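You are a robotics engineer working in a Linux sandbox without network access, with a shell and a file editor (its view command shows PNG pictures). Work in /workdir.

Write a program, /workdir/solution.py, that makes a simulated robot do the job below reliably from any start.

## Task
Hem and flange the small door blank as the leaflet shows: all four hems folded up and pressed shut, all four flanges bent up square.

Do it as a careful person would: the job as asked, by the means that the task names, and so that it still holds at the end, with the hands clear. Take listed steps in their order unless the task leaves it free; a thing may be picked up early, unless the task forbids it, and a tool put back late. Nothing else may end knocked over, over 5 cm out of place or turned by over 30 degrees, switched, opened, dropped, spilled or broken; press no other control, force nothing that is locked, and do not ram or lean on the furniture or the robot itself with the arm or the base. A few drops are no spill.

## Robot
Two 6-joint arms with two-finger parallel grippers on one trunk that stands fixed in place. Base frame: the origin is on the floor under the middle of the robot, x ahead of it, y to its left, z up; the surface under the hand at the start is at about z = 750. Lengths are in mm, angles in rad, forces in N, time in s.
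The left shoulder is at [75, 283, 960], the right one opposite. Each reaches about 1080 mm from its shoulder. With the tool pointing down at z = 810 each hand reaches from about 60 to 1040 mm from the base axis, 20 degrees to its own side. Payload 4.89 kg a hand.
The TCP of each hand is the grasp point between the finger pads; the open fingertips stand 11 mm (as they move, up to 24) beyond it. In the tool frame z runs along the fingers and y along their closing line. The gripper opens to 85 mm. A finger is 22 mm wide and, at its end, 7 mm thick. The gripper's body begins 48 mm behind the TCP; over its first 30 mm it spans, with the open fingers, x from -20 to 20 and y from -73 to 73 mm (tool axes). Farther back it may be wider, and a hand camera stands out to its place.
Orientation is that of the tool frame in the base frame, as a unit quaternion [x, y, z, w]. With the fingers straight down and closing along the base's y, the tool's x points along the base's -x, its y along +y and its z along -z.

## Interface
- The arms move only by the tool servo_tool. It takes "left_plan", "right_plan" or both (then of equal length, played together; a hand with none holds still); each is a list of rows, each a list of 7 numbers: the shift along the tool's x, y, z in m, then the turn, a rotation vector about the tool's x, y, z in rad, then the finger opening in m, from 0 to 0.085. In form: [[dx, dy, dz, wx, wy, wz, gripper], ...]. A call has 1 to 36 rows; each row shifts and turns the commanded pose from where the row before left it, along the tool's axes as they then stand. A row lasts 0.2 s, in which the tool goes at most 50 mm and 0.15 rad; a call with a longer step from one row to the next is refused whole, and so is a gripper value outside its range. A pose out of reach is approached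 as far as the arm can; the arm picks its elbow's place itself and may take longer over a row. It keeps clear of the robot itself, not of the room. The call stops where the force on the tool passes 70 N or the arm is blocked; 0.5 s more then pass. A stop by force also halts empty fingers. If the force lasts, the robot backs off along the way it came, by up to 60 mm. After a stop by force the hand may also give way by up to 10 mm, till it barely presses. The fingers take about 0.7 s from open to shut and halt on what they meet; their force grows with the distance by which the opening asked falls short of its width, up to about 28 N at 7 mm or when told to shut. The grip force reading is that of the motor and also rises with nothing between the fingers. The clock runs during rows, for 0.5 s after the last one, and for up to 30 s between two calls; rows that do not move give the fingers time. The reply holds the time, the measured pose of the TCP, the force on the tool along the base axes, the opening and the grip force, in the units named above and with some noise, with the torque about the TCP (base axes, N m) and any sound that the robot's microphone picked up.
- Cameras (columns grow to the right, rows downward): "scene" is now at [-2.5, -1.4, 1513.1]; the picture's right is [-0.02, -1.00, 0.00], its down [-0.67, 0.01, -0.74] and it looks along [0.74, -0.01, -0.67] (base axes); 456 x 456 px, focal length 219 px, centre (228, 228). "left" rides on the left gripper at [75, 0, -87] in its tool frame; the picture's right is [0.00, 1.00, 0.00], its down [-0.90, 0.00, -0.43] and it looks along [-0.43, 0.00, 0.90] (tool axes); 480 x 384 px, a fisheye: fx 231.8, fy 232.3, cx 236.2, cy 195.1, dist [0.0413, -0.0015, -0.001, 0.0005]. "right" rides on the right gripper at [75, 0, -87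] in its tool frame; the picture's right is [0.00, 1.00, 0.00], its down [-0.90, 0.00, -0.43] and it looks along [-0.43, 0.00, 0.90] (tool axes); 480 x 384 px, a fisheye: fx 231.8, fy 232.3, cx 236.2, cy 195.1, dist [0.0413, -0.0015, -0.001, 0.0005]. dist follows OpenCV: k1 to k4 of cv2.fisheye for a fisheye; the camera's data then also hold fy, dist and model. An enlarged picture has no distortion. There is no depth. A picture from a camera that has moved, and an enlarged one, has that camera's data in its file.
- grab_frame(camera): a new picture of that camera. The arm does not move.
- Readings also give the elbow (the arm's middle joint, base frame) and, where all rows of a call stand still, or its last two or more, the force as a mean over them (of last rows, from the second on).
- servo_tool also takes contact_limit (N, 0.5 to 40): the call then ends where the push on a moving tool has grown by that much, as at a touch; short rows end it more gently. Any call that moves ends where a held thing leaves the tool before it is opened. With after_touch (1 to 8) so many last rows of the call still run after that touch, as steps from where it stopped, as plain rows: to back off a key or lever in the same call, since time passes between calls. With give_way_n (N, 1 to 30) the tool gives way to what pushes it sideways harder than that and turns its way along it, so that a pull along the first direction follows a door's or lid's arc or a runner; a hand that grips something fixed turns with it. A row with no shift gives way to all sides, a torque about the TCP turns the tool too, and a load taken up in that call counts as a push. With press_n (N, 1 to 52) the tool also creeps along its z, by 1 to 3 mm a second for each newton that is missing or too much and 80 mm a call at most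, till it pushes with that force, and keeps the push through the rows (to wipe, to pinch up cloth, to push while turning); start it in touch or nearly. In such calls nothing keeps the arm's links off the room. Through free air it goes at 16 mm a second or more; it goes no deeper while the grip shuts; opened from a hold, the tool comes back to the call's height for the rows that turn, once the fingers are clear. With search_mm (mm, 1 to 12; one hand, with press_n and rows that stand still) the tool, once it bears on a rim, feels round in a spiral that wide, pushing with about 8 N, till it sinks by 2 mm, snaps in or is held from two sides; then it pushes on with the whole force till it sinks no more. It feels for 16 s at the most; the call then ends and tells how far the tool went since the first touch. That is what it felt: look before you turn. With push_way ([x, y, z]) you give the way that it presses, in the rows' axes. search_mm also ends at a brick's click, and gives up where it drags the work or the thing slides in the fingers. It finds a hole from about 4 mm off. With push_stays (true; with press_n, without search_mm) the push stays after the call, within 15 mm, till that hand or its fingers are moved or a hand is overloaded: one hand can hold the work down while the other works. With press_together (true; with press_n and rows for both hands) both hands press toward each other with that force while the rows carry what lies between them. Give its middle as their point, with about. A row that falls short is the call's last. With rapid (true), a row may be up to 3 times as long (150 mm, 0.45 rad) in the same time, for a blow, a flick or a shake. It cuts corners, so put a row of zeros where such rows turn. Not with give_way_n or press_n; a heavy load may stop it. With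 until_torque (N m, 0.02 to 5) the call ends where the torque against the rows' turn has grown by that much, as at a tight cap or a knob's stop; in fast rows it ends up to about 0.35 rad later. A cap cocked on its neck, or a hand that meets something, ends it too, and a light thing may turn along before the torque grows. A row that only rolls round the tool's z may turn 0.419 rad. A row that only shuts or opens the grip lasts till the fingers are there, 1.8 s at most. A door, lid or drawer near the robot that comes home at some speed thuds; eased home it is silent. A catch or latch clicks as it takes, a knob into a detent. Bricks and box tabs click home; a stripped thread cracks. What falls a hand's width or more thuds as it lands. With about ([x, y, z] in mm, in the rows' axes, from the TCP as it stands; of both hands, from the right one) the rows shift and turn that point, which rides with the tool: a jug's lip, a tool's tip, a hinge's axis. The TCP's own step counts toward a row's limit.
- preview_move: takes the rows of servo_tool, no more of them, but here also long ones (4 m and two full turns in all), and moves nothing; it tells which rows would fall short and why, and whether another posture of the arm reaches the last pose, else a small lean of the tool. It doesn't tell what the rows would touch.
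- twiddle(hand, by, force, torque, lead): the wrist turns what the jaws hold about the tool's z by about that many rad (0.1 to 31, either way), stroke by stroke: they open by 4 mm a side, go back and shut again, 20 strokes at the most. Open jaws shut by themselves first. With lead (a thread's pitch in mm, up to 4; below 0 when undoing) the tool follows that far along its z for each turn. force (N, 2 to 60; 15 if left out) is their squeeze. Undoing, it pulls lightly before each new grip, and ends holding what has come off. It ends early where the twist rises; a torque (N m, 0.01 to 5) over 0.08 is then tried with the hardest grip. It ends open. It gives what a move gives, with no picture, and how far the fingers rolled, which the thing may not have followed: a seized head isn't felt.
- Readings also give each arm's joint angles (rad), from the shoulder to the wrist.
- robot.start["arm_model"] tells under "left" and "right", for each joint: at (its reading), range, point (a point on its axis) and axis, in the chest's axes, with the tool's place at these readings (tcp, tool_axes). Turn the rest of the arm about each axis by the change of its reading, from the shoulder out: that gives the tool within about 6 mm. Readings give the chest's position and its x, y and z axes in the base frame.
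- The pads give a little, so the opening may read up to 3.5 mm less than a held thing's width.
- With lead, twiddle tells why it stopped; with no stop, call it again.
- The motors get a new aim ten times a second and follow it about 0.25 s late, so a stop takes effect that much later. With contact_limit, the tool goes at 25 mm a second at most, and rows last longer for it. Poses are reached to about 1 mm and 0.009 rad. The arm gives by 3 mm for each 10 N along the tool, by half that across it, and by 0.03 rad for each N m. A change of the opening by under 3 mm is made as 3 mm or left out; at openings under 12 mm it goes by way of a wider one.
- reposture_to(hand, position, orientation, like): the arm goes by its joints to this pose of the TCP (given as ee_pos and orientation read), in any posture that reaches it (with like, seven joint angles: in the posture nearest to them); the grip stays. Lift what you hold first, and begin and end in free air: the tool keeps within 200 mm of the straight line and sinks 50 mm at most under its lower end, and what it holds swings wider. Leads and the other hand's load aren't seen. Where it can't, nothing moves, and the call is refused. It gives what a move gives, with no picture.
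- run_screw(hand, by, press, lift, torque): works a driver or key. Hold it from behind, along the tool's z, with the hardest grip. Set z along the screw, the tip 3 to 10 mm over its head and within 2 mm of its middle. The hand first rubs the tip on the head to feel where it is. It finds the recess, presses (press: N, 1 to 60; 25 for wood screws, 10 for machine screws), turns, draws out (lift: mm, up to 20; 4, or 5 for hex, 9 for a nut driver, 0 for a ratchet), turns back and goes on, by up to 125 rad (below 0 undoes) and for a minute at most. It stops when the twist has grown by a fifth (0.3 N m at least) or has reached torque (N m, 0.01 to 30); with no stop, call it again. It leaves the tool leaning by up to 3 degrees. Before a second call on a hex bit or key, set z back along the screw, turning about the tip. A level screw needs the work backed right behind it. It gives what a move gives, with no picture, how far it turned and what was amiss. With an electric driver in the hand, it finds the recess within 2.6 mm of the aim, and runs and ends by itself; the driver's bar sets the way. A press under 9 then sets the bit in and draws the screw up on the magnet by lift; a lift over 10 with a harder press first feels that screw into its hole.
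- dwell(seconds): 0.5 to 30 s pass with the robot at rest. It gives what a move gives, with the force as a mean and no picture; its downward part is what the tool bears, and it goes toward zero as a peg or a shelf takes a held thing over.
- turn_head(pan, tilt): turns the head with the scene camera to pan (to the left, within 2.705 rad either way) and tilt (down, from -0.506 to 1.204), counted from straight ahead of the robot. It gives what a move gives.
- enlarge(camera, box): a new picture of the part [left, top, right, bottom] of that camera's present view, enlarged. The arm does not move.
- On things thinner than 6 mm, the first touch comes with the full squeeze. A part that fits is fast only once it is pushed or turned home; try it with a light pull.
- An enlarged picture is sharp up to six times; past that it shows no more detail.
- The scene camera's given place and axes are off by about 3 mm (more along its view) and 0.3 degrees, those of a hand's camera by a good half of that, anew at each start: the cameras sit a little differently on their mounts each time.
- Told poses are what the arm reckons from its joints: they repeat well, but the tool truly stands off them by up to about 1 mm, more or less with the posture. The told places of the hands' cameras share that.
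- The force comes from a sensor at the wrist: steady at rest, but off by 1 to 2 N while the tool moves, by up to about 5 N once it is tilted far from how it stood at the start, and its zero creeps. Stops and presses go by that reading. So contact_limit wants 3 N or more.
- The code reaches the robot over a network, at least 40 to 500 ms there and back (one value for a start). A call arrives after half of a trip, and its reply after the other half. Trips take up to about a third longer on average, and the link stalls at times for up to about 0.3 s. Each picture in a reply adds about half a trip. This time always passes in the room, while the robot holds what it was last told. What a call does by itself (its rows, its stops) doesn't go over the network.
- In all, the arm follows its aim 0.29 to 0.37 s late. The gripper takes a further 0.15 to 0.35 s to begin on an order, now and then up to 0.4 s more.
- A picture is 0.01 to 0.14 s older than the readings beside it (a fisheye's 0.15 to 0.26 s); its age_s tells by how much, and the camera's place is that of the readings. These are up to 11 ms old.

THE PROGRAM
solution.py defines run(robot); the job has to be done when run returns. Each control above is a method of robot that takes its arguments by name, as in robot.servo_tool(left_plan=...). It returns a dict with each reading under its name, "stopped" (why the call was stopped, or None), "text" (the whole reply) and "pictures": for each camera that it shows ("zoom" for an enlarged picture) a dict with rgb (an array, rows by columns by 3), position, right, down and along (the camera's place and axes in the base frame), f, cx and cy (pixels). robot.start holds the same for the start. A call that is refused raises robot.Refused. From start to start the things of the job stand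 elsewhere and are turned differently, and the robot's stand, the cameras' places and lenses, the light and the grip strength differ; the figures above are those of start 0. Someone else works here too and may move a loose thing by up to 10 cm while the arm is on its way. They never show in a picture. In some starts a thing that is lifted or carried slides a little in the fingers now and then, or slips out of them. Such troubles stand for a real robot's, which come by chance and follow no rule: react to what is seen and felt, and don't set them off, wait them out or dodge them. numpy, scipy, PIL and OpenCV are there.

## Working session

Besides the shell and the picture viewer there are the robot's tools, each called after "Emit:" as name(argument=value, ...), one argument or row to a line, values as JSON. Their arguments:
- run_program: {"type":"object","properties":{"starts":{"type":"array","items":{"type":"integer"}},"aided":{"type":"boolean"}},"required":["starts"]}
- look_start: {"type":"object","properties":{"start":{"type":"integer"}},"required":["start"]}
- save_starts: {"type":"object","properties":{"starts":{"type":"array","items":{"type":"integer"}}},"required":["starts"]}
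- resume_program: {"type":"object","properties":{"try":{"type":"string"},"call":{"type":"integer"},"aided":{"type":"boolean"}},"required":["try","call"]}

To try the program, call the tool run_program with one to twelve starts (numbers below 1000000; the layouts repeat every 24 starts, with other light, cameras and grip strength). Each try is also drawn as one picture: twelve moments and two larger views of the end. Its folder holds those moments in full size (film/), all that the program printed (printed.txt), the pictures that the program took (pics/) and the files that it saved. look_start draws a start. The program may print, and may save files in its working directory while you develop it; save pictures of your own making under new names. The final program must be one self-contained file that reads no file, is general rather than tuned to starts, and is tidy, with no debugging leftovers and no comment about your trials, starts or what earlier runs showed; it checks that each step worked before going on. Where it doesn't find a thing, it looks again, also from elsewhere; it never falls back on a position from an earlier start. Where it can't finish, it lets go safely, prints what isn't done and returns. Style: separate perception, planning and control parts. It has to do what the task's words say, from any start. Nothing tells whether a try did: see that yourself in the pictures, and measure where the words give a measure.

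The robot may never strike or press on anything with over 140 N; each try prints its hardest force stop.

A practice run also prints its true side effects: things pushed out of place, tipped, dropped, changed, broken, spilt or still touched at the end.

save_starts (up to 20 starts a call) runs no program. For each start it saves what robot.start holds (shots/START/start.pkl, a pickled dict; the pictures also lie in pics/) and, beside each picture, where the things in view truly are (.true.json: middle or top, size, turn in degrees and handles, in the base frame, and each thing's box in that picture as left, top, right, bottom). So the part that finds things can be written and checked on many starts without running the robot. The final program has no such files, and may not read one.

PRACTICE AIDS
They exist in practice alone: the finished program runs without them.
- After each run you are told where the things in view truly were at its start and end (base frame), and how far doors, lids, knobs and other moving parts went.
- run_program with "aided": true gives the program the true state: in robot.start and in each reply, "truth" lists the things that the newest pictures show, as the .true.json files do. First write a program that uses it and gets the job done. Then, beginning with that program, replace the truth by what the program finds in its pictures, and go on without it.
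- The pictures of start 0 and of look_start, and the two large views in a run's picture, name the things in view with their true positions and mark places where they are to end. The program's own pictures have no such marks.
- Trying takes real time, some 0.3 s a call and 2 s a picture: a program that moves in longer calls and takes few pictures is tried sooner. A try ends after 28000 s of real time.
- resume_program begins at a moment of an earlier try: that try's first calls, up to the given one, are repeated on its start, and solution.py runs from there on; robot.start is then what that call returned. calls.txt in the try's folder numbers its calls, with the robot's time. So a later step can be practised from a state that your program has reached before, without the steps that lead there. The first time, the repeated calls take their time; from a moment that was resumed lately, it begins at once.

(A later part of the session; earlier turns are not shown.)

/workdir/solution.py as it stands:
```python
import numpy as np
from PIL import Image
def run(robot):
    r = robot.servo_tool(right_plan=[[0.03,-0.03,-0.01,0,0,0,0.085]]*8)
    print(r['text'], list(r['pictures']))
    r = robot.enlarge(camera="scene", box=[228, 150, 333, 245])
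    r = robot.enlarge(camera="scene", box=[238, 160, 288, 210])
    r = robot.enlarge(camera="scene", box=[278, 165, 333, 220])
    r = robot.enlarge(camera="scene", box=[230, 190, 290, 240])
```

View /workdir/pics/leaf.png

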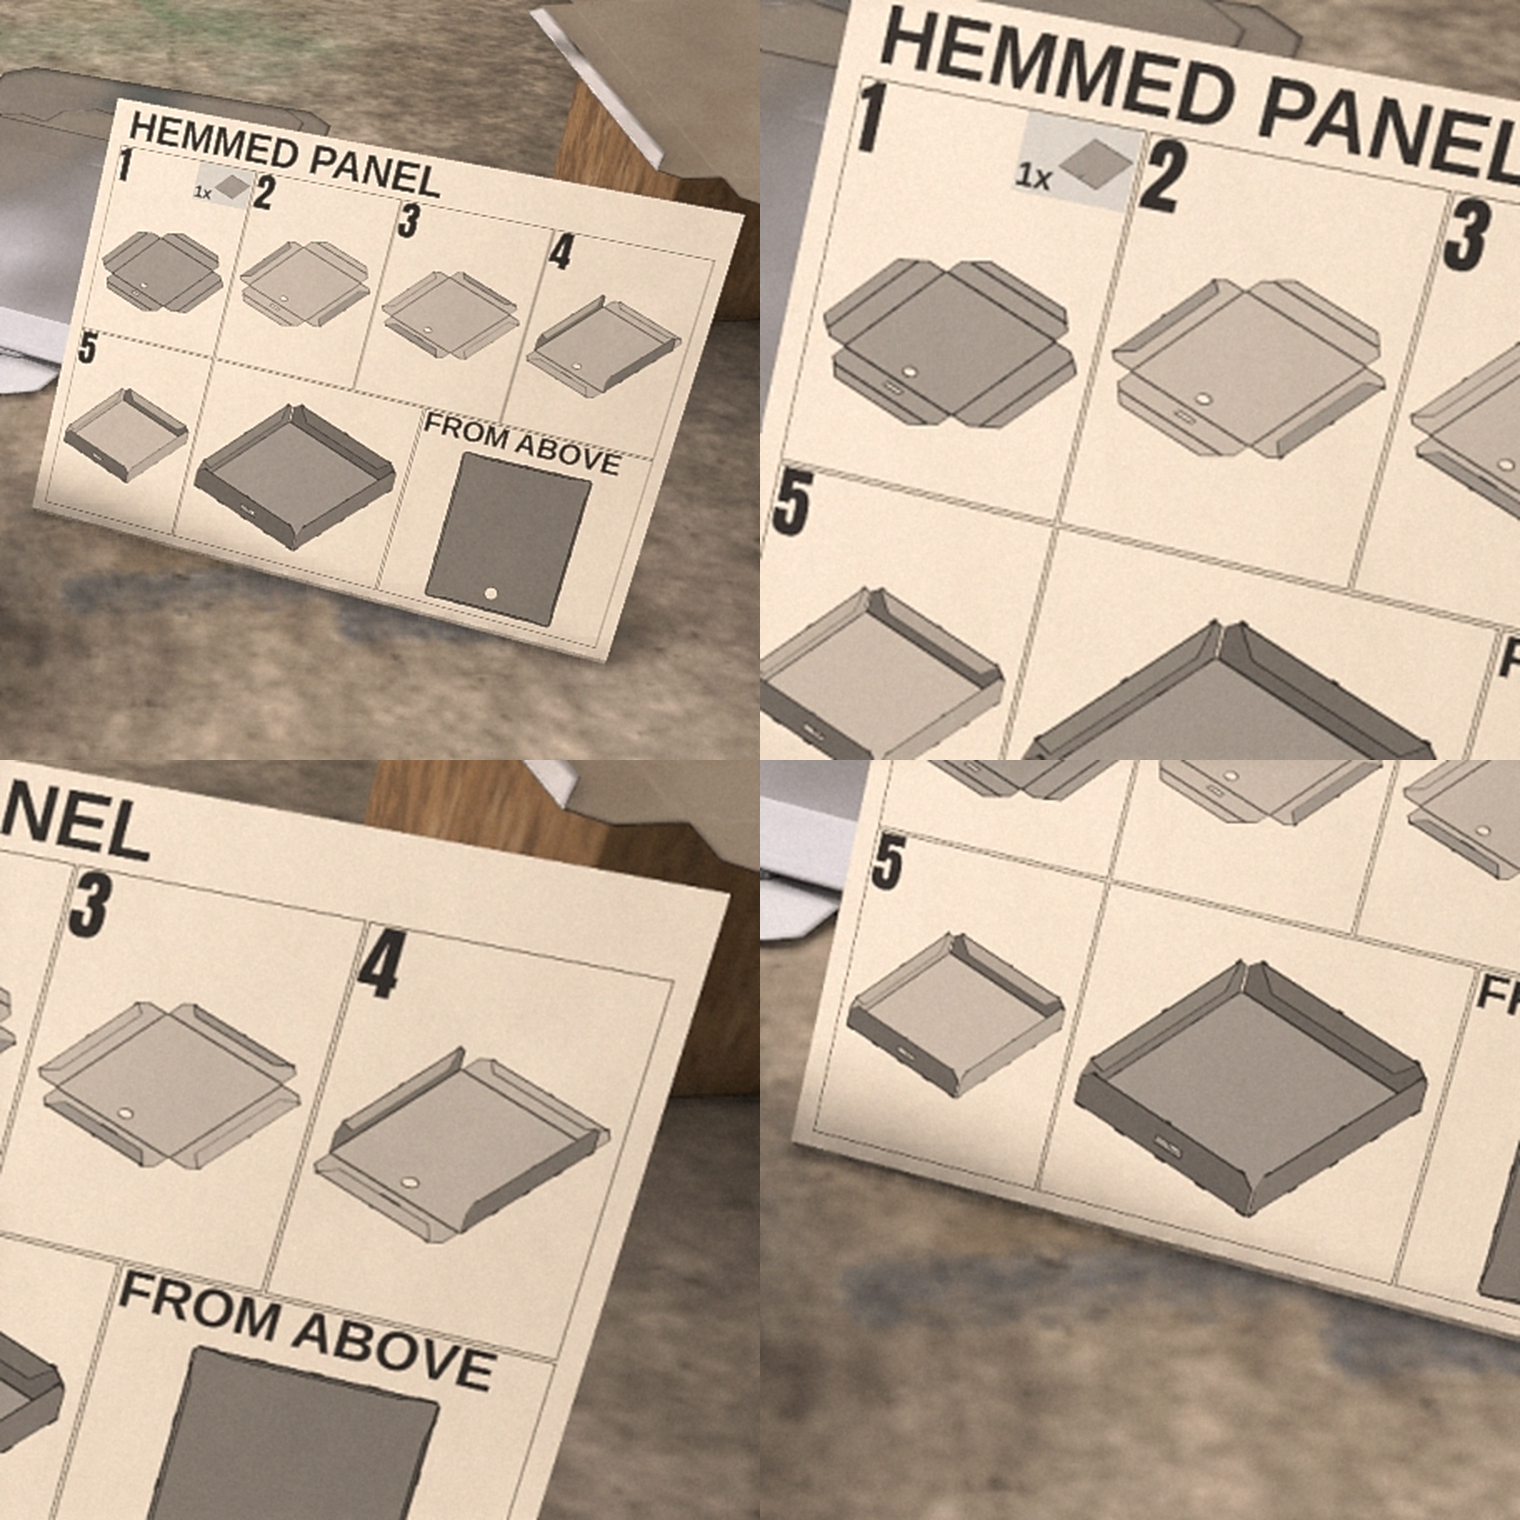

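View /workdir/pics/scenes.png

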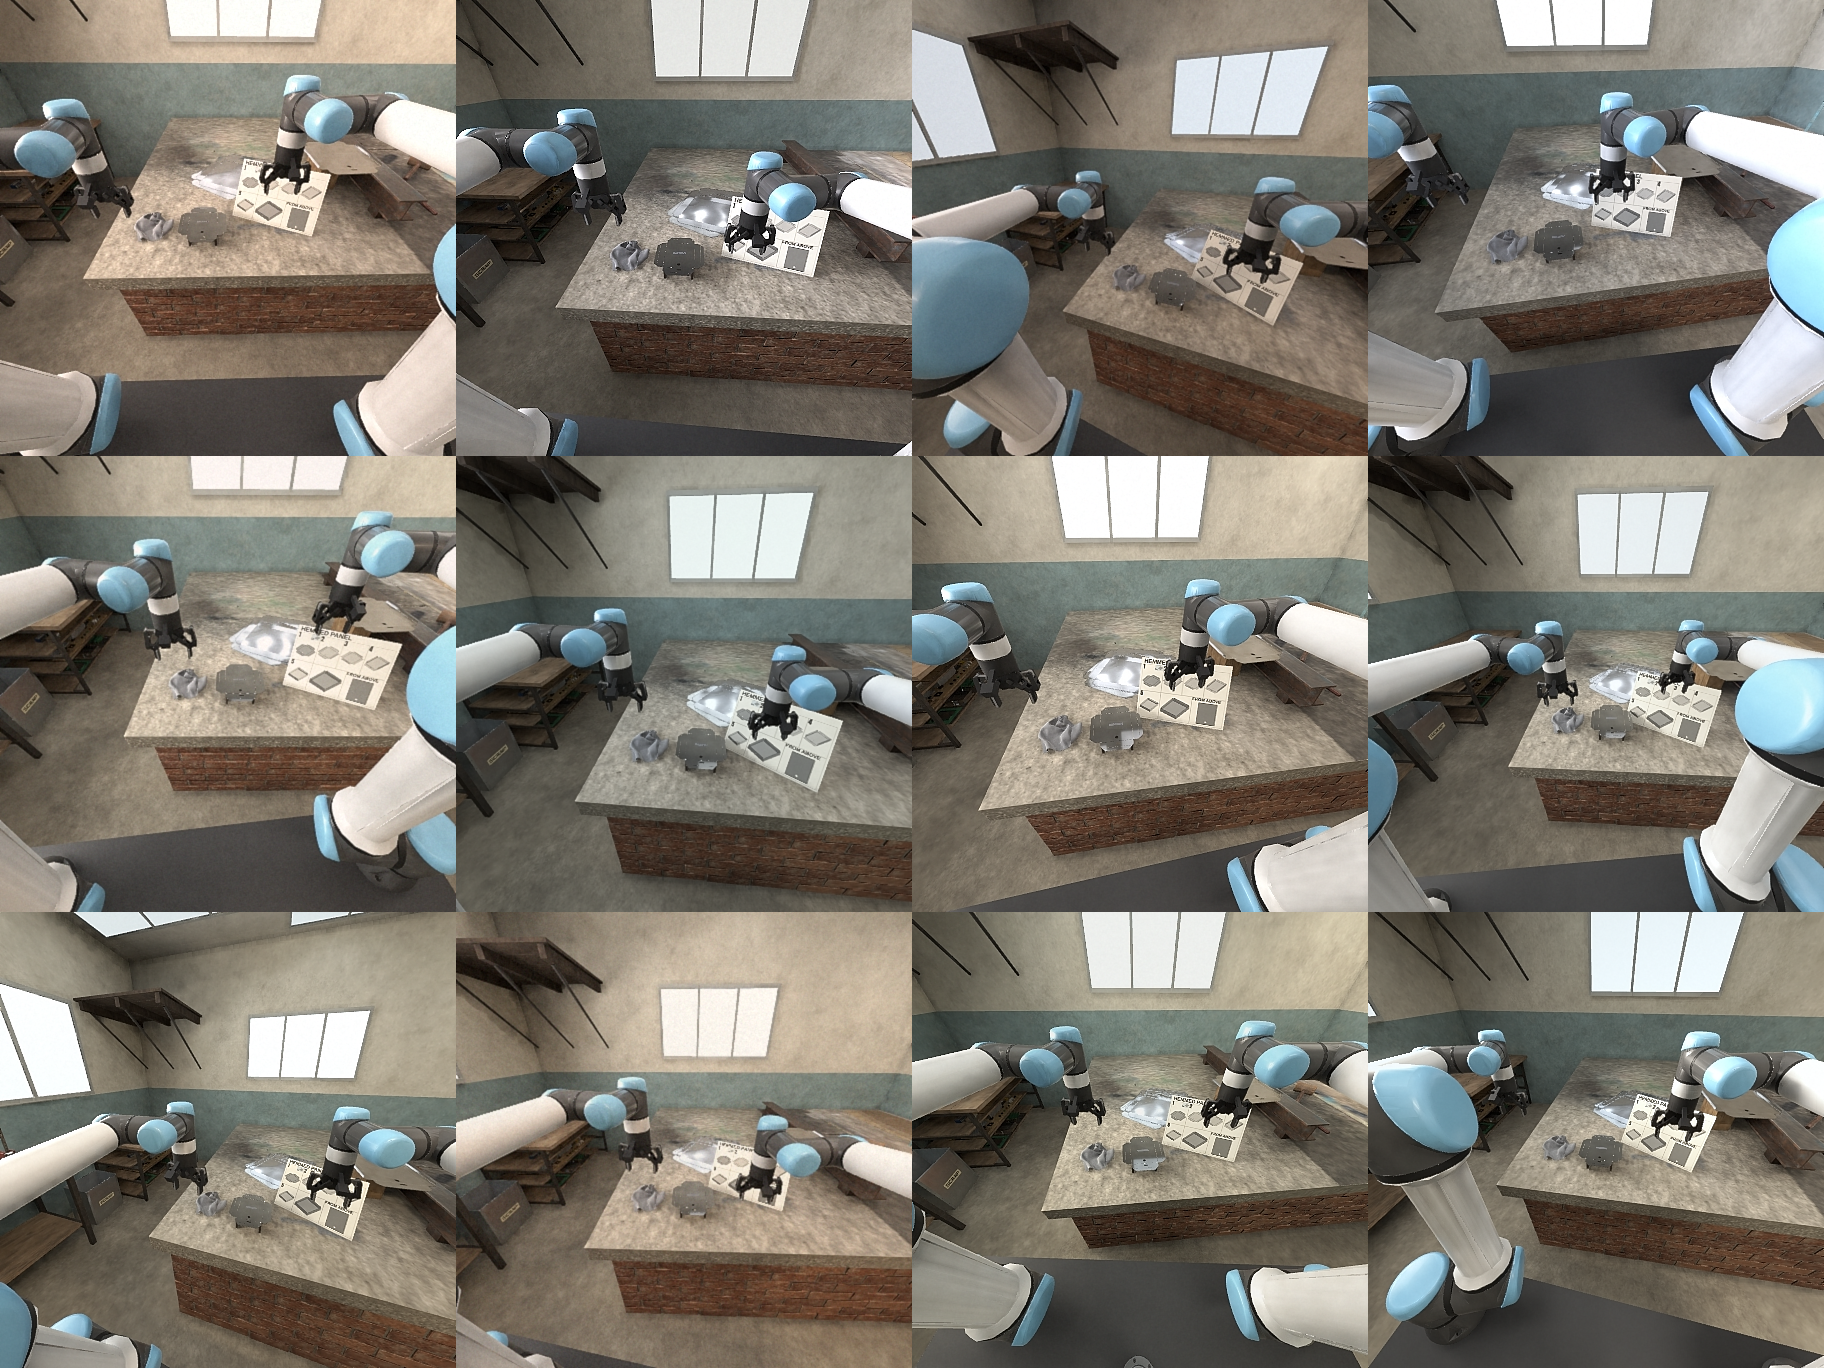

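```bash
mkdir -p /workdir/dev; cd /workdir/dev; cat > lib.py <<'EOF'
import numpy as np, time
from scipy.spatial.transform import Rotation as Rot
from PIL import Image
np.set_printoptions(precision=2, suppress=True, linewidth=200)
Z = np.array([0,0,1.0])
def rv(axis, a): 
    return Rot.from_rotvec(np.asarray(axis,float)*a).as_matrix()
def toolR(heading, pitch, side=1):
    """heading: horizontal direction of fingers; pitch: 0 horizontal, pi/2 down. closing line in the vertical plane"""
    h = np.array([np.cos(heading), np.sin(heading), 0])
    z = h*np.cos(pitch) - Z*np.sin(pitch)
    x = np.cross(Z, h)*side
    return np.column_stack([x, np.cross(z,x), z])
class Arm:
    def __init__(s, robot, name):
        s.robot, s.name = robot, name
        s.r = robot.start
        s.p, s.R = s.meas()
        s.g = s.r[name+'_width']/1000
        s.g = min(s.g, 0.085)
    def meas(s):
        return np.array(s.r[s.name+'_ee_pos']), Rot.from_quat(s.r[s.name+'_orientation']).as_matrix()
    def rows(s, way, step=40, turn=0.13):
        rows=[]; p,R=s.p,s.R
        for (p1,R1,g) in way:
            w=Rot.from_matrix(R.T@R1).as_rotvec()
            n=max(1,int(np.ceil(max(np.linalg.norm(p1-p)/step, np.linalg.norm(w)/turn))))
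            p0,R0=p,R
            for i in range(1,n+1):
                pn=p0+(p1-p0)*i/n; Rn=R0@Rot.from_rotvec(w*i/n).as_matrix()
                rows.append(([*(R.T@(pn-p)/1000), *Rot.from_matrix(R.T@Rn).as_rotvec(), g],pn,Rn))
                p,R=pn,Rn
        return rows
    def go(s, way, step=40, turn=0.13, **kw):
        rows=s.rows(way,step,turn)
        for i in range(0,len(rows),36):
            ch=rows[i:i+36]
            s.r=s.robot.servo_tool(**{s.name+'_plan':[[float(v) for v in c[0]] for c in ch]},**kw)
            s.p,s.R,s.g=ch[-1][1],ch[-1][2],ch[-1][0][6]
            if s.r['stopped']:
                print('STOPPED',s.r['stopped']); s.p,s.R=s.meas(); break
        return s.r
    def to(s,p=None,R=None,g=None,hold=0,**kw):
        w=(s.p if p is None else np.array(p,float), s.R if R is None else R, s.g if g is None else g)
        return s.go([w]*(1+hold),**kw)
    def show(s,tag=''):
        p,R=s.meas(); r=s.r; n=s.name
        print(tag,'t',r['clock'],'p',p,'dp',p-s.p,'dR',np.degrees(Rot.from_matrix(R@s.R.T).as_rotvec()),'F',r[n+'_contact_force'],'T',r[n+'_torque'],'w',r[n+'_width'],r[n+'_grip_force'])
def short(n):
    return n.replace(' of the small door blank','').replace(' side','').replace(' end','')
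def truth(r):
    return {short(t['name']):t for t in r.get('truth',[])}
def showtruth(r):
    T=truth(r)
    print('   ',{k:(t['now'] if 'now' in t else (t['centre'],t.get('yaw'),t.get('tilt'))) for k,t in T.items() if k not in('leaflet',)})
EOF
cat > e1.py <<'EOF'
def run(robot):
    T=truth(robot.start)
    b=T['small door blank']; c=np.array(b['centre']); 
    hd=np.arctan2(*(c-np.array(T['lock hem']['centre']))[1::-1])
    h=np.array([np.cos(hd),np.sin(hd),0]); lat=np.cross(Z,h)
    c[2]=825.6
    L=Arm(robot,'left'); Rr=Arm(robot,'right')
    Rr.to([400,-400,1150])
    piv=c-h*110
    L.to(piv-h*120+Z*150, toolR(hd,np.pi/2,1),0.02); L.show('a')
    L.to(piv-h*100+Z*40, toolR(hd,0,1),hold=2); L.show('b'); print(L.r['left_joint angles'])
    L.to(piv-h*60, hold=2,step=10); L.show('c')
    L.r=robot.dwell(seconds=1); L.show('c2')
    robot.grab_frame(camera='left'); robot.enlarge(camera='scene',box=[130,190,250,310])
    L.to(piv-h*27, hold=2,step=10); L.show('d')
    L.to(g=0.0,hold=3); L.show('e')
    robot.grab_frame(camera='left'); showtruth(robot.grab_frame(camera='scene'))
    p0,R0=L.p,L.R
    for a in range(10,121,10):
        way=[]
        for aa in (a-7.5,a-5,a-2.5,a,a,a):
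            Q=rv(lat,np.radians(aa)); way.append((piv+Q@(p0-piv),Q@R0,0.0))
        L.go(way); L.show(f'{a}')
        showtruth(robot.grab_frame(camera='scene'))
        if a%30==0: robot.grab_frame(camera='left')
    L.to(g=0.012,hold=3); L.show('open')
    showtruth(robot.grab_frame(camera='scene'));robot.grab_frame(camera='left')
EOF
cat lib.py e1.py > ../solution.py
```

```text
(no output)
```

Emit:
run_program(
  starts=[3],
  aided=true,
)

```text
start 3: the program ran to its end; ended at 59 s after 42 calls; force stops 0; side effects: none; picture: runs/004_start3/film.png
truly, at the start (base frame, mm): right side hem of the small door blank middle [671.0, -5.0, 826.0], turned to -0.0 degrees (shut 0.0, open 90.0); right side flange of the small door blank middle [670.0, 17.0, 826.0], turned to -0.0 degrees (shut 0.0, open 90.0); lock end hem of the small door blank middle [550.0, 94.0, 826.0], turned to -0.0 degrees (shut 0.0, open 90.0); lock end flange of the small door blank middle [571.0, 95.0, 826.0], turned to -0.0 degrees (shut 0.0, open 90.0); small door blank middle [667.0, 98.0, 826.0], turned -88.0 degrees; left side hem of the small door blank middle [663.0, 201.0, 826.0], turned to -0.0 degrees (shut 0.0, open 90.0); left side flange of the small door blank middle [664.0, 180.0, 826.0], turned to -0.0 degrees (shut 0.0, open 90.0); channel offcut middle [667.0, 98.0, 787.0], turned -88.0 degrees; cotton rag middle [724.0, 363.0, 765.0], its own corners [[723.0, 423.0, 751.0], [821.0, 371.0, 755.0], [752.0, 303.0, 761.0], [607.0, 409.0, 751.0]], 36% lying open; hinge end flange of the small door blank middle [763.0, 102.0, 826.0], turned to -0.0 degrees (shut 0.0, open 90.0); hinge end hem of the small door blank middle [784.0, 103.0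, 826.0], turned to -0.0 degrees (shut 0.0, open 90.0); leaflet middle [841.0, -294.0, 883.0], turned -108.0 degrees
truly, at the end (base frame, mm): lock end hem of the small door blank middle [550.0, 94.0, 826.0], turned to -0.0 degrees (shut 0.0, open 90.0); lock end flange of the small door blank middle [571.0, 95.0, 826.0], turned to -0.0 degrees (shut 0.0, open 90.0); small door blank middle [667.0, 98.0, 826.0], turned -88.0 degrees; channel offcut middle [667.0, 98.0, 787.0], turned -88.0 degrees; left side flange of the small door blank middle [664.0, 180.0, 826.0], turned to -0.0 degrees (shut 0.0, open 90.0); right side flange of the small door blank middle [670.0, 17.0, 826.0], turned to -0.0 degrees (shut 0.0, open 90.0); left side hem of the small door blank middle [663.0, 201.0, 826.0], turned to -0.0 degrees (shut 0.0, open 90.0); right side hem of the small door blank middle [671.0, -5.0, 826.0], turned to -0.0 degrees (shut 0.0, open 90.0); hinge end flange of the small door blank middle [763.0, 102.0, 826.0], turned to -0.0 degrees (shut 0.0, open 90.0); hinge end hem of the small door blank middle [784.0, 103.0, 826.0], turned to -0.0 degrees (shut 0.0, open 90.0); cotton rag middle [724.0, 363.0, 765.0], its own corners [[723.0, 423.0, 751.0], [821.0, 371.0, 755.0], [752.0, 303.0, 761.0], [607.0, 409.0, 751.0]], 36% lying open
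truly, parts that move: right side hem of the small door blank turns from 0 (shut) to 90 (open) degrees: -0 at the start, -0 to -0 on the way, -0 at the end; right side flange of the small door blank turns from 0 (shut) to 90 (open) degrees: -0 at the start, -0 to -0 on the way, -0 at the end; lock end hem of the small door blank turns from 0 (shut) to 90 (open) degrees: -0 at the start, -0 to -0 on the way, -0 at the end; lock end flange of the small door blank turns from 0 (shut) to 90 (open) degrees: -0 at the start, -0 to -0 on the way, -0 at the end; left side hem of the small door blank turns from 0 (shut) to 90 (open) degrees: -0 at the start, -0 to -0 on the way, -0 at the end; left side flange of the small door blank turns from 0 (shut) to 90 (open) degrees: -0 at the start, -0 to -0 on the way, -0 at the end; hinge end flange of the small door blank turns from 0 (shut) to 90 (open) degrees: -0 at the start, -0 to -0 on the way, -0 at the end; hinge end hem of the small door blank turns from 0 (shut) to 90 (open) degrees: -0 at the start, -0 to -0 on the way, -0 at the end
ffcut': ([667.0, 98.0, 787.0], -88.0, 0), 'left flange': -0.0, 'right flange': -0.0, 'left hem': -0.0, 'right hem': -0.0, 'hinge flange': -0.0, 'hinge hem': -0.0, 'cotton rag': ([724.0, 363.0, 765.0], None, None)}
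90 t 45.9 p [518.9  92.6 895.6] dp [-38.16  -1.64  43.  ] dR [-0.58 14.78  0.  ] F [0.0, -0.4, -0.1] T [0.07, 0.0, -0.03] w 0.0 18.5
    {'lock hem': -0.0, 'lock flange': -0.0, 'small door blank': ([667.0, 98.0, 826.0], -88.0, 0), 'channel offcut': ([667.0, 98.0, 787.0], -88.0, 0), 'left flange': -0.0, 'right flange': -0.0, 'left hem': -0.0, 'right hem': -0.0, 'hinge flange': -0.0, 'hinge hem': -0.0, 'cotton rag': ([724.0, 363.0, 765.0], None, None)}
100 t 49.3 p [523.8  92.8 893.5] dp [-37.95  -1.6   41.31] dR [-0.41 14.82 -0.06] F [0.0, -1.1, 0.2] T [0.14, -0.02, -0.07] w 0.0 18.6
    {'lock hem': -0.0, 'lock flange': -0.0, 'small door blank': ([667.0, 98.0, 826.0], -88.0, 0), 'channel offcut': ([667.0, 98.0, 787.0], -88.0, 0), 'left flange': -0.0, 'right flange': -0.0, 'left hem': -0.0, 'right hem': -0.0, 'hinge flange': -0.0, 'hinge hem': -0.0, 'cotton rag': ([724.0, 363.0, 765.0], None, None)}
110 t 52.1 p [527.8  93.3 891.1] dp [-38.49  -1.26  40.13] dR [-0.49 14.81 -0.01] F [0.1, -1.3, 1.0] T [0.18, -0.09, -0.13] w 0.0 18.8
    {'lock hem': -0.0, 'lock flange': -0.0, 'small door blank': ([667.0, 98.0, 826.0], -88.0, 0), 'channel offcut': ([667.0, 98.0, 787.0], -88.0, 0), 'left flange': -0.0, 'right flange': -0.0, 'left hem': -0.0, 'right hem': -0.0, 'hinge flange': -0.0, 'hinge hem': -0.0, 'cotton rag': ([724.0, 363.0, 765.0], None, None)}
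120 t 54.9 p [530.8  93.5 888.2] dp [-39.76  -1.2   39.22] dR [-0.52 14.81 -0.11] F [-0.1, -1.0, 1.4] T [0.12, -0.18, -0.11] w 0.0 18.3
    {'lock hem': -0.0, 'lock flange': -0.0, 'small door blank': ([667.0, 98.0, 826.0], -88.0, 0), 'channel offcut': ([667.0, 98.0, 787.0], -88.0, 0), 'left flange': -0.0, 'right flange': -0.0, 'left hem': -0.0, 'right hem': -0.0, 'hinge flange': -0.0, 'hinge hem': -0.0, 'cotton rag': ([724.0, 363.0, 765.0], None, None)}
open t 58.2 p [530.8  93.5 888.3] dp [-39.76  -1.2   39.32] dR [-0.6  14.74 -0.09] F [-0.1, -1.1, 1.6] T [0.12, -0.19, -0.12] w 12.0 0.2
    {'lock hem': -0.0, 'lock flange': -0.0, 'small door blank': ([667.0, 98.0, 826.0], -88.0, 0), 'channel offcut': ([667.0, 98.0, 787.0], -88.0, 0), 'left flange': -0.0, 'right flange': -0.0, 'left hem': -0.0, 'right hem': -0.0, 'hinge flange': -0.0, 'hinge hem': -0.0, 'cotton rag': ([724.0, 363.0, 765.0], None, None)}
```

```bash
cd /workdir; head -12 runs/004_start3/printed.txt | cut -c1-250
```

```text
a t 6.0 p [436.8  89.7 974.9] dp [-0.33 -0.44 -0.7 ] dR [-0.01  0.32 -0.18] F [0.3, -0.4, -0.5] T [0.06, 0.04, 0.0] w 20.4 0.1
b t 9.5 p [453.3  90.8 883.1] dp [-3.82 -0.02 17.5 ] dR [-0.54 14.87  0.18] F [-2.9, 3.9, 1.7] T [-0.15, 0.13, -0.61] w 20.4 0.2
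[0.763, 0.84, 0.0, 2.311, 4.356, 2.337, -1.312]
c t 10.8 p [453.4  90.7 882.9] dp [-43.7   -1.49  57.3 ] dR [-0.54 14.87  0.18] F [-2.4, 3.7, 1.4] T [-0.15, 0.1, -0.58] w 20.4 0.1
c2 t 12.6 p [453.4  90.7 882.9] dp [-43.7   -1.49  57.3 ] dR [-0.54 14.87  0.18] F [-2.5, 3.7, 1.3] T [-0.15, 0.08, -0.58] w 20.4 0.1
d t 16.0 p [485.5  91.6 874.2] dp [-44.58  -1.72  48.6 ] dR [-0.54 14.87  0.18] F [-3.0, 3.9, 1.7] T [-0.17, 0.11, -0.61] w 20.4 0.0
e t 18.2 p [485.4  91.5 874.3] dp [-44.68  -1.82  48.7 ] dR [-0.54 14.87  0.18] F [-3.0, 3.6, 1.4] T [-0.15, 0.07, -0.57] w 0.0 19.2
    {'lock hem': -0.0, 'lock flange': -0.0, 'small door blank': ([667.0, 98.0, 826.0], -88.0, 0), 'channel offcut': ([667.0, 98.0, 787.0], -88.0, 0), 'left flange': -0.0, 'right flange': -0.0, 'left hem': -0.0, 'right hem': -0.0, 'hinge flange': -0.0
10 t 21.6 p [486.7  91.4 878.9] dp [-43.79  -1.93  48.61] dR [-0.33 14.84 -0.21] F [-1.7, 3.2, 1.0] T [-0.2, 0.02, -0.49] w 0.0 19.0
    {'lock hem': -0.0, 'lock flange': -0.0, 'small door blank': ([667.0, 98.0, 826.0], -88.0, 0), 'channel offcut': ([667.0, 98.0, 787.0], -88.0, 0), 'left flange': -0.0, 'right flange': -0.0, 'left hem': -0.0, 'right hem': -0.0, 'hinge flange': -0.0
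20 t 24.5 p [489.6  91.9 883.2] dp [-42.11  -1.47  48.37] dR [-0.63 14.79 -0.13] F [-1.4, 2.8, -0.3] T [-0.24, -0.15, -0.38] w 0.0 18.6
    {'lock hem': -0.0, 'lock flange': -0.0, 'small door blank': ([667.0, 98.0, 826.0], -88.0, 0), 'channel offcut': ([667.0, 98.0, 787.0], -88.0, 0), 'left flange': -0.0, 'right flange': -0.0, 'left hem': -0.0, 'right hem': -0.0, 'hinge flange': -0.0
```

View /workdir/runs/004_start3/film.png

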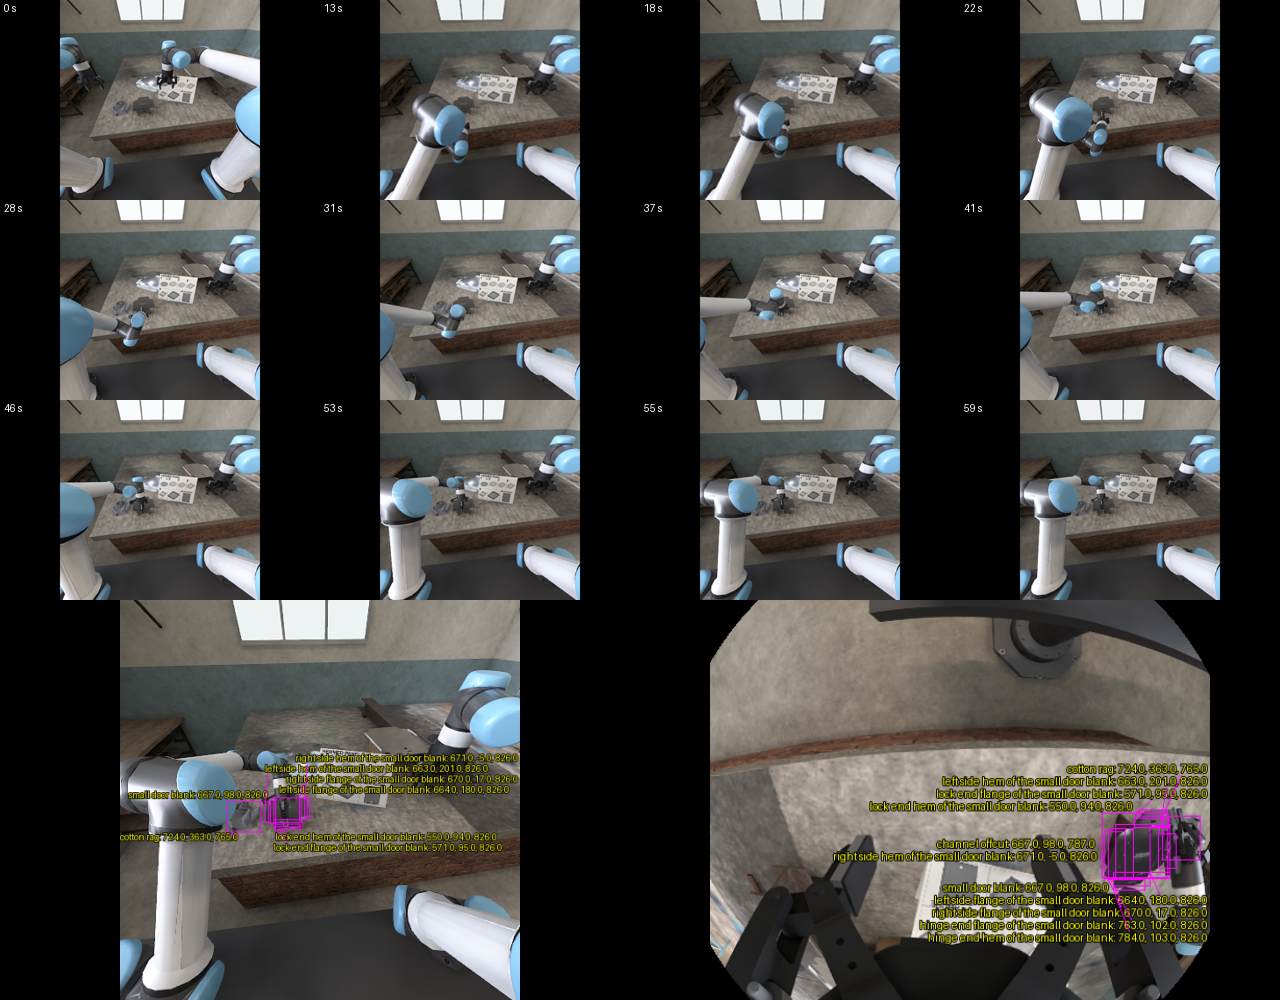

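```bash
cd /workdir/dev; python - <<'EOF'
s=open('lib.py').read()
s=s.replace("""            if s.r['stopped']:""","""            extra=[l for l in s.r['text'].split('\\n') if not l.startswith(('clock','left_','right_','chest','head','left joints','right joints'))]
            if extra: print('   NOTE',extra)
            if s.r['stopped']:""")
open('lib.py','w').write(s)
EOF
cat > e1.py <<'EOF'
def run(robot):
    T=truth(robot.start)
    b=T['small door blank']; c=np.array(b['centre']); 
    hd=np.arctan2(*(c-np.array(T['lock hem']['centre']))[1::-1])
    h=np.array([np.cos(hd),np.sin(hd),0]); lat=np.cross(Z,h)
    c[2]=825.6
    L=Arm(robot,'left'); Rr=Arm(robot,'right')
    Rr.to([400,-400,1150])
    piv=c-h*110
    th=np.radians(25)
    R0=toolR(hd,th,1); d=R0[:,2]; up=np.cross(d,lat); 
    print(up)
    L.to(piv-h*120+Z*150, toolR(hd,np.pi/2,1),0.02); L.show('a')
    L.to(piv-d*70, R0,hold=2); L.show('b'); print(L.r['left_joint angles'])
    L.r=robot.dwell(seconds=1); L.show('c2')
    robot.grab_frame(camera='left'); robot.enlarge(camera='scene',box=[130,190,250,310])
    L.to(piv-d*26, hold=2,step=10); L.show('d')
    robot.grab_frame(camera='left');
    L.to(g=0.0,hold=3); L.show('e')
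    robot.grab_frame(camera='left'); showtruth(robot.grab_frame(camera='scene'))
    p0,R0=L.p,L.R
    for a in range(10,111,10):
        way=[]
        for aa in (a-7.5,a-5,a-2.5,a,a,a):
            Q=rv(lat,np.radians(aa)); way.append((piv+Q@(p0-piv),Q@R0,0.0))
        L.go(way); L.show(f'{a+25}')
        r=robot.grab_frame(camera='left'); T=truth(r); print('     ',[(k,T[k].get('now',T[k]['centre'])) for k in ('lock hem','lock flange','small door blank') if k in T])
    L.to(g=0.012,hold=3); L.show('open')
    showtruth(robot.grab_frame(camera='scene'));robot.grab_frame(camera='left')
EOF
cat lib.py e1.py > ../solution.py
```

```text
(no output)
```

Emit:
run_program(
  starts=[3],
  aided=true,
)

```text
start 3: the program ran to its end; ended at 54 s after 36 calls; force stops 0; side effects: small door south hem is still touched; small door south flange is still touched; picture: runs/005_start3/film.png
truly, at the start (base frame, mm): right side hem of the small door blank middle [671.0, -5.0, 826.0], turned to -0.0 degrees (shut 0.0, open 90.0); right side flange of the small door blank middle [670.0, 17.0, 826.0], turned to -0.0 degrees (shut 0.0, open 90.0); lock end hem of the small door blank middle [550.0, 94.0, 826.0], turned to -0.0 degrees (shut 0.0, open 90.0); lock end flange of the small door blank middle [571.0, 95.0, 826.0], turned to -0.0 degrees (shut 0.0, open 90.0); small door blank middle [667.0, 98.0, 826.0], turned -88.0 degrees; left side hem of the small door blank middle [663.0, 201.0, 826.0], turned to -0.0 degrees (shut 0.0, open 90.0); left side flange of the small door blank middle [664.0, 180.0, 826.0], turned to -0.0 degrees (shut 0.0, open 90.0); channel offcut middle [667.0, 98.0, 787.0], turned -88.0 degrees; cotton rag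 middle [724.0, 363.0, 765.0], its own corners [[723.0, 423.0, 751.0], [821.0, 371.0, 755.0], [752.0, 303.0, 761.0], [607.0, 409.0, 751.0]], 36% lying open; hinge end flange of the small door blank middle [763.0, 102.0, 826.0], turned to -0.0 degrees (shut 0.0, open 90.0); hinge end hem of the small door blank middle [784.0, 103.0, 826.0], turned to -0.0 degrees (shut 0.0, open 90.0); leaflet middle [841.0, -294.0, 883.0], turned -108.0 degrees
truly, at the end (base frame, mm): lock end hem of the small door blank middle [560.0, 94.0, 834.0], turned to 120.5 degrees (shut 0.0, open 90.0); lock end flange of the small door blank middle [570.0, 95.0, 827.0], turned to 6.4 degrees (shut 0.0, open 90.0); small door blank middle [665.0, 98.0, 826.0], turned -88.0 degrees; channel offcut middle [667.0, 98.0, 787.0], turned -88.0 degrees; left side flange of the small door blank middle [662.0, 180.0, 826.0], turned to -0.0 degrees (shut 0.0, open 90.0); right side flange of the small door blank middle [669.0, 17.0, 826.0], turned to -0.0 degrees (shut 0.0, open 90.0); left side hem of the small door blank middle [661.0, 202.0, 826.0], turned to -0.0 degrees (shut 0.0, open 90.0); right side hem of the small door blank middle [669.0, -5.0, 826.0], turned to -0.0 degrees (shut 0.0, open 90.0); hinge end flange of the small door blank middle [761.0, 102.0, 826.0], turned to -0.0 degrees (shut 0.0, open 90.0); hinge end hem of the small door blank middle [782.0, 103.0, 826.0], turned to -0.0 degrees (shut 0.0, open 90.0); cotton rag middle [724.0, 363.0, 765.0], its own corners [[723.0, 423.0, 751.0], [821.0, 371.0, 755.0], [752.0, 303.0, 761.0], [607.0, 409.0, 751.0]], 36% lying open
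truly, parts that move: right side hem of the small door blank turns from 0 (shut) to 90 (open) degrees: -0 at the start, -0 to -0 on the way, -0 at the end; right side flange of the small door blank turns from 0 (shut) to 90 (open) degrees: -0 at the start, -0 to -0 on the way, -0 at the end; lock end hem of the small door blank turns from 0 (shut) to 90 (open) degrees: -0 at the start, -0 to 126 on the way, 120.5 at the end; lock end flange of the small door blank turns from 0 (shut) to 90 (open) degrees: -0 at the start, -0.5 to 6.4 on the way, 6.4 at the end; left side hem of the small door blank turns from 0 (shut) to 90 (open) degrees: -0 at the start, -0 to -0 on the way, -0 at the end; left side flange of the small door blank turns from 0 (shut) to 90 (open) degrees: -0 at the start, -0 to -0 on the way, -0 at the end; hinge end flange of the small door blank turns from 0 (shut) to 90 (open) degrees: -0 at the start, -0 to -0 on the way, -0 at the end; hinge end hem of the small door blank turns from 0 (shut) to 90 (open) degrees: -0 at the start, -0 to -0 on the way, -0 at the end
.0, 826.0])]
55 t 26.7 p [541.4  93.6 848.1] dp [-0.76 -0.13  1.2 ] dR [-0.06 -0.33  0.15] F [-0.5, 1.3, 4.8] T [-0.19, -0.47, -0.17] w 1.2 19.2
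      [('lock hem', 53.0), ('lock flange', -0.2), ('small door blank', [667.0, 98.0, 826.0])]
65 t 29.6 p [544.5  93.9 850.5] dp [-1.58  0.03  1.34] dR [-0.1  -0.16  0.01] F [-0.3, 1.1, 5.6] T [-0.18, -0.26, -0.09] w 1.2 19.4
      [('lock hem', 63.3), ('lock flange', -0.3), ('small door blank', [666.0, 98.0, 826.0])]
75 t 32.3 p [548.8  93.8 852.2] dp [-1.54 -0.21  1.49] dR [-0.04  0.13  0.16] F [-2.8, 0.5, 5.0] T [-0.1, -0.2, -0.03] w 1.2 18.6
      [('lock hem', 74.1), ('lock flange', -0.3), ('small door blank', [666.0, 98.0, 826.0])]
85 t 35.2 p [553.4  94.2 852.8] dp [-1.4   0.04  1.3 ] dR [ 0.01 -0.11 -0.17] F [-0.7, -0.2, 4.8] T [0.07, -0.14, 0.02] w 1.2 19.3
      [('lock hem', 84.3), ('lock flange', -0.4), ('small door blank', [666.0, 98.0, 826.0])]
95 t 38.0 p [557.3  94.1 853.1] dp [-2.03 -0.22  1.6 ] dR [0.01 0.11 0.07] F [-1.3, -0.4, 5.1] T [0.08, -0.01, -0.02] w 1.2 18.3
      [('lock hem', 94.5), ('lock flange', -0.4), ('small door blank', [665.0, 98.0, 826.0])]
105 t 40.7 p [561.9  94.4 852.1] dp [-1.89 -0.07  1.39] dR [ 0.12 -0.04  0.15] F [0.7, -0.6, 4.5] T [0.18, -0.06, -0.04] w 1.2 19.3
      [('lock hem', 104.3), ('lock flange', -0.5), ('small door blank', [665.0, 98.0, 826.0])]
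115 t 43.6 p [566.4  94.2 850.4] dp [-1.65 -0.42  1.24] dR [ 0.   -0.17  0.28] F [0.5, -0.8, 4.4] T [0.19, -0.04, -0.05] w 1.2 18.3
      [('lock hem', 114.3), ('lock flange', -0.5), ('small door blank', [665.0, 98.0, 826.0])]
125 t 46.5 p [570.3  95.1 848. ] dp [-1.67  0.35  1.1 ] dR [-0.03  0.07  0.09] F [-0.2, -0.8, 5.7] T [0.13, -0.17, -0.15] w 1.2 19.3
      [('lock hem', 124.1), ('lock flange', -0.5), ('small door blank', [665.0, 99.0, 826.0])]
135 t 49.3 p [574.2  95.1 848.8] dp [-1.24  0.23  4.82] dR [ 0.01 -0.64  0.15] F [-1.4, -0.3, 14.3] T [0.17, -0.5, -0.14] w 1.6 18.8
      [('lock hem', 126.0), ('lock flange', 6.1), ('small door blank', [665.0, 98.0, 826.0])]
open t 52.6 p [574.8  95.2 850.2] dp [-0.64  0.33  6.22] dR [ 0.08 -0.36  0.12] F [1.0, -0.9, 6.1] T [0.08, -0.21, -0.1] w 12.4 0.1
    {'lock hem': 120.5, 'lock flange': 6.4, 'small door blank': ([665.0, 98.0, 826.0], -88.0, 0), 'channel offcut': ([667.0, 98.0, 787.0], -88.0, 0), 'left flange': -0.0, 'right flange': -0.0, 'left hem': -0.0, 'right hem': -0.0, 'hinge flange': -0.0, 'hinge hem': -0.0, 'cotton rag': ([724.0, 363.0, 765.0], None, None)}
```

```bash
cd /workdir; head -14 runs/005_start3/printed.txt | cut -c1-250; cat > dev/mont.py <<'EOF'
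import sys,glob
from PIL import Image
out=sys.argv[1]; cols=int(sys.argv[2]); sc=float(sys.argv[3]); fs=sys.argv[4:]
ims=[Image.open(f).convert('RGB') for f in fs]
w=int(max(i.width for i in ims)*sc); h=int(max(i.height for i in ims)*sc)
W=Image.new('RGB',(w*cols,h*((len(ims)+cols-1)//cols)))
for k,m in enumerate(ims): W.paste(m.resize((int(m.width*sc),int(m.height*sc)),Image.LANCZOS),((k%cols)*w,(k//cols)*h))
W.save(out)
EOF
ls runs/005_start3/pics | grep png | tr '\n' ' '; cd runs/005_start3/pics; python /workdir/dev/mont.py /workdir/pics/m.png 3 1 $(ls *left.png | sed -n '2p;3p;4p;8p;11p;14p;15p;16p') *zoom.png
```

```text
[0.42 0.01 0.91]
a t 6.0 p [436.8  89.5 975.1] dp [-0.33 -0.64 -0.5 ] dR [ 0.32  0.17 -0.01] F [0.5, -0.5, -0.6] T [0.06, 0.08, -0.01] w 20.0 0.1
b t 9.3 p [494.1  92.4 854.9] dp [ 0.44  0.33 -0.28] dR [-0.09  0.   -0.  ] F [-3.0, 3.5, 1.8] T [-0.23, 0.04, -0.51] w 20.0 0.2
[0.656, 0.777, 0.0, 2.3, 4.103, 2.187, -1.234]
c2 t 11.3 p [494.1  92.4 854.8] dp [ 0.44  0.33 -0.38] dR [-0.03  0.07  0.04] F [-2.7, 3.1, 1.6] T [-0.2, 0.05, -0.46] w 20.0 0.2
d t 14.9 p [533.   93.1 835.9] dp [-0.51 -0.34 -0.69] dR [ 0.02  0.11 -0.03] F [-2.5, 3.4, 1.1] T [-0.23, 0.0, -0.51] w 20.0 0.1
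e t 17.7 p [533.3  93.1 837.2] dp [-0.21 -0.34  0.61] dR [-0.02 -0.29  0.04] F [-1.5, 2.9, 3.8] T [-0.18, -0.26, -0.44] w 1.2 18.5
    {'lock hem': 23.8, 'lock flange': -0.1, 'small door blank': ([668.0, 98.0, 826.0], -88.0, 0), 'channel offcut': ([667.0, 98.0, 787.0], -88.0, 0), 'left flange': -0.0, 'right flange': -0.0, 'left hem': -0.0, 'right hem': -0.0, 'hinge flange': -0.0
35 t 21.0 p [535.7  92.9 841.1] dp [-0.08 -0.61  0.59] dR [-0.06 -0.63  0.29] F [-0.1, 1.8, 5.7] T [-0.17, -0.35, -0.31] w 1.6 19.1
      [('lock hem', 32.3), ('lock flange', -0.1), ('small door blank', [668.0, 98.0, 826.0])]
45 t 23.9 p [538.5  93.5 845. ] dp [-0.19 -0.11  1.02] dR [-0.1  -0.33  0.19] F [-1.5, 1.7, 5.0] T [-0.21, -0.38, -0.25] w 1.2 19.2
      [('lock hem', 42.9), ('lock flange', -0.2), ('small door blank', [668.0, 99.0, 826.0])]
55 t 26.7 p [541.4  93.6 848.1] dp [-0.76 -0.13  1.2 ] dR [-0.06 -0.33  0.15] F [-0.5, 1.3, 4.8] T [-0.19, -0.47, -0.17] w 1.2 19.2
      [('lock hem', 53.0), ('lock flange', -0.2), ('small door blank', [667.0, 98.0, 826.0])]
000_left.png 000_right.png 000_scene.png 007_left.png 008_zoom.png 010_left.png 013_left.png 014_scene.png 016_left.png 019_left.png 021_left.png 024_left.png 026_left.png 029_left.png 031_left.png 034_left.png 036_left.png 039_left.png 041_left.png 044_scene.png 045_left.png 
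```

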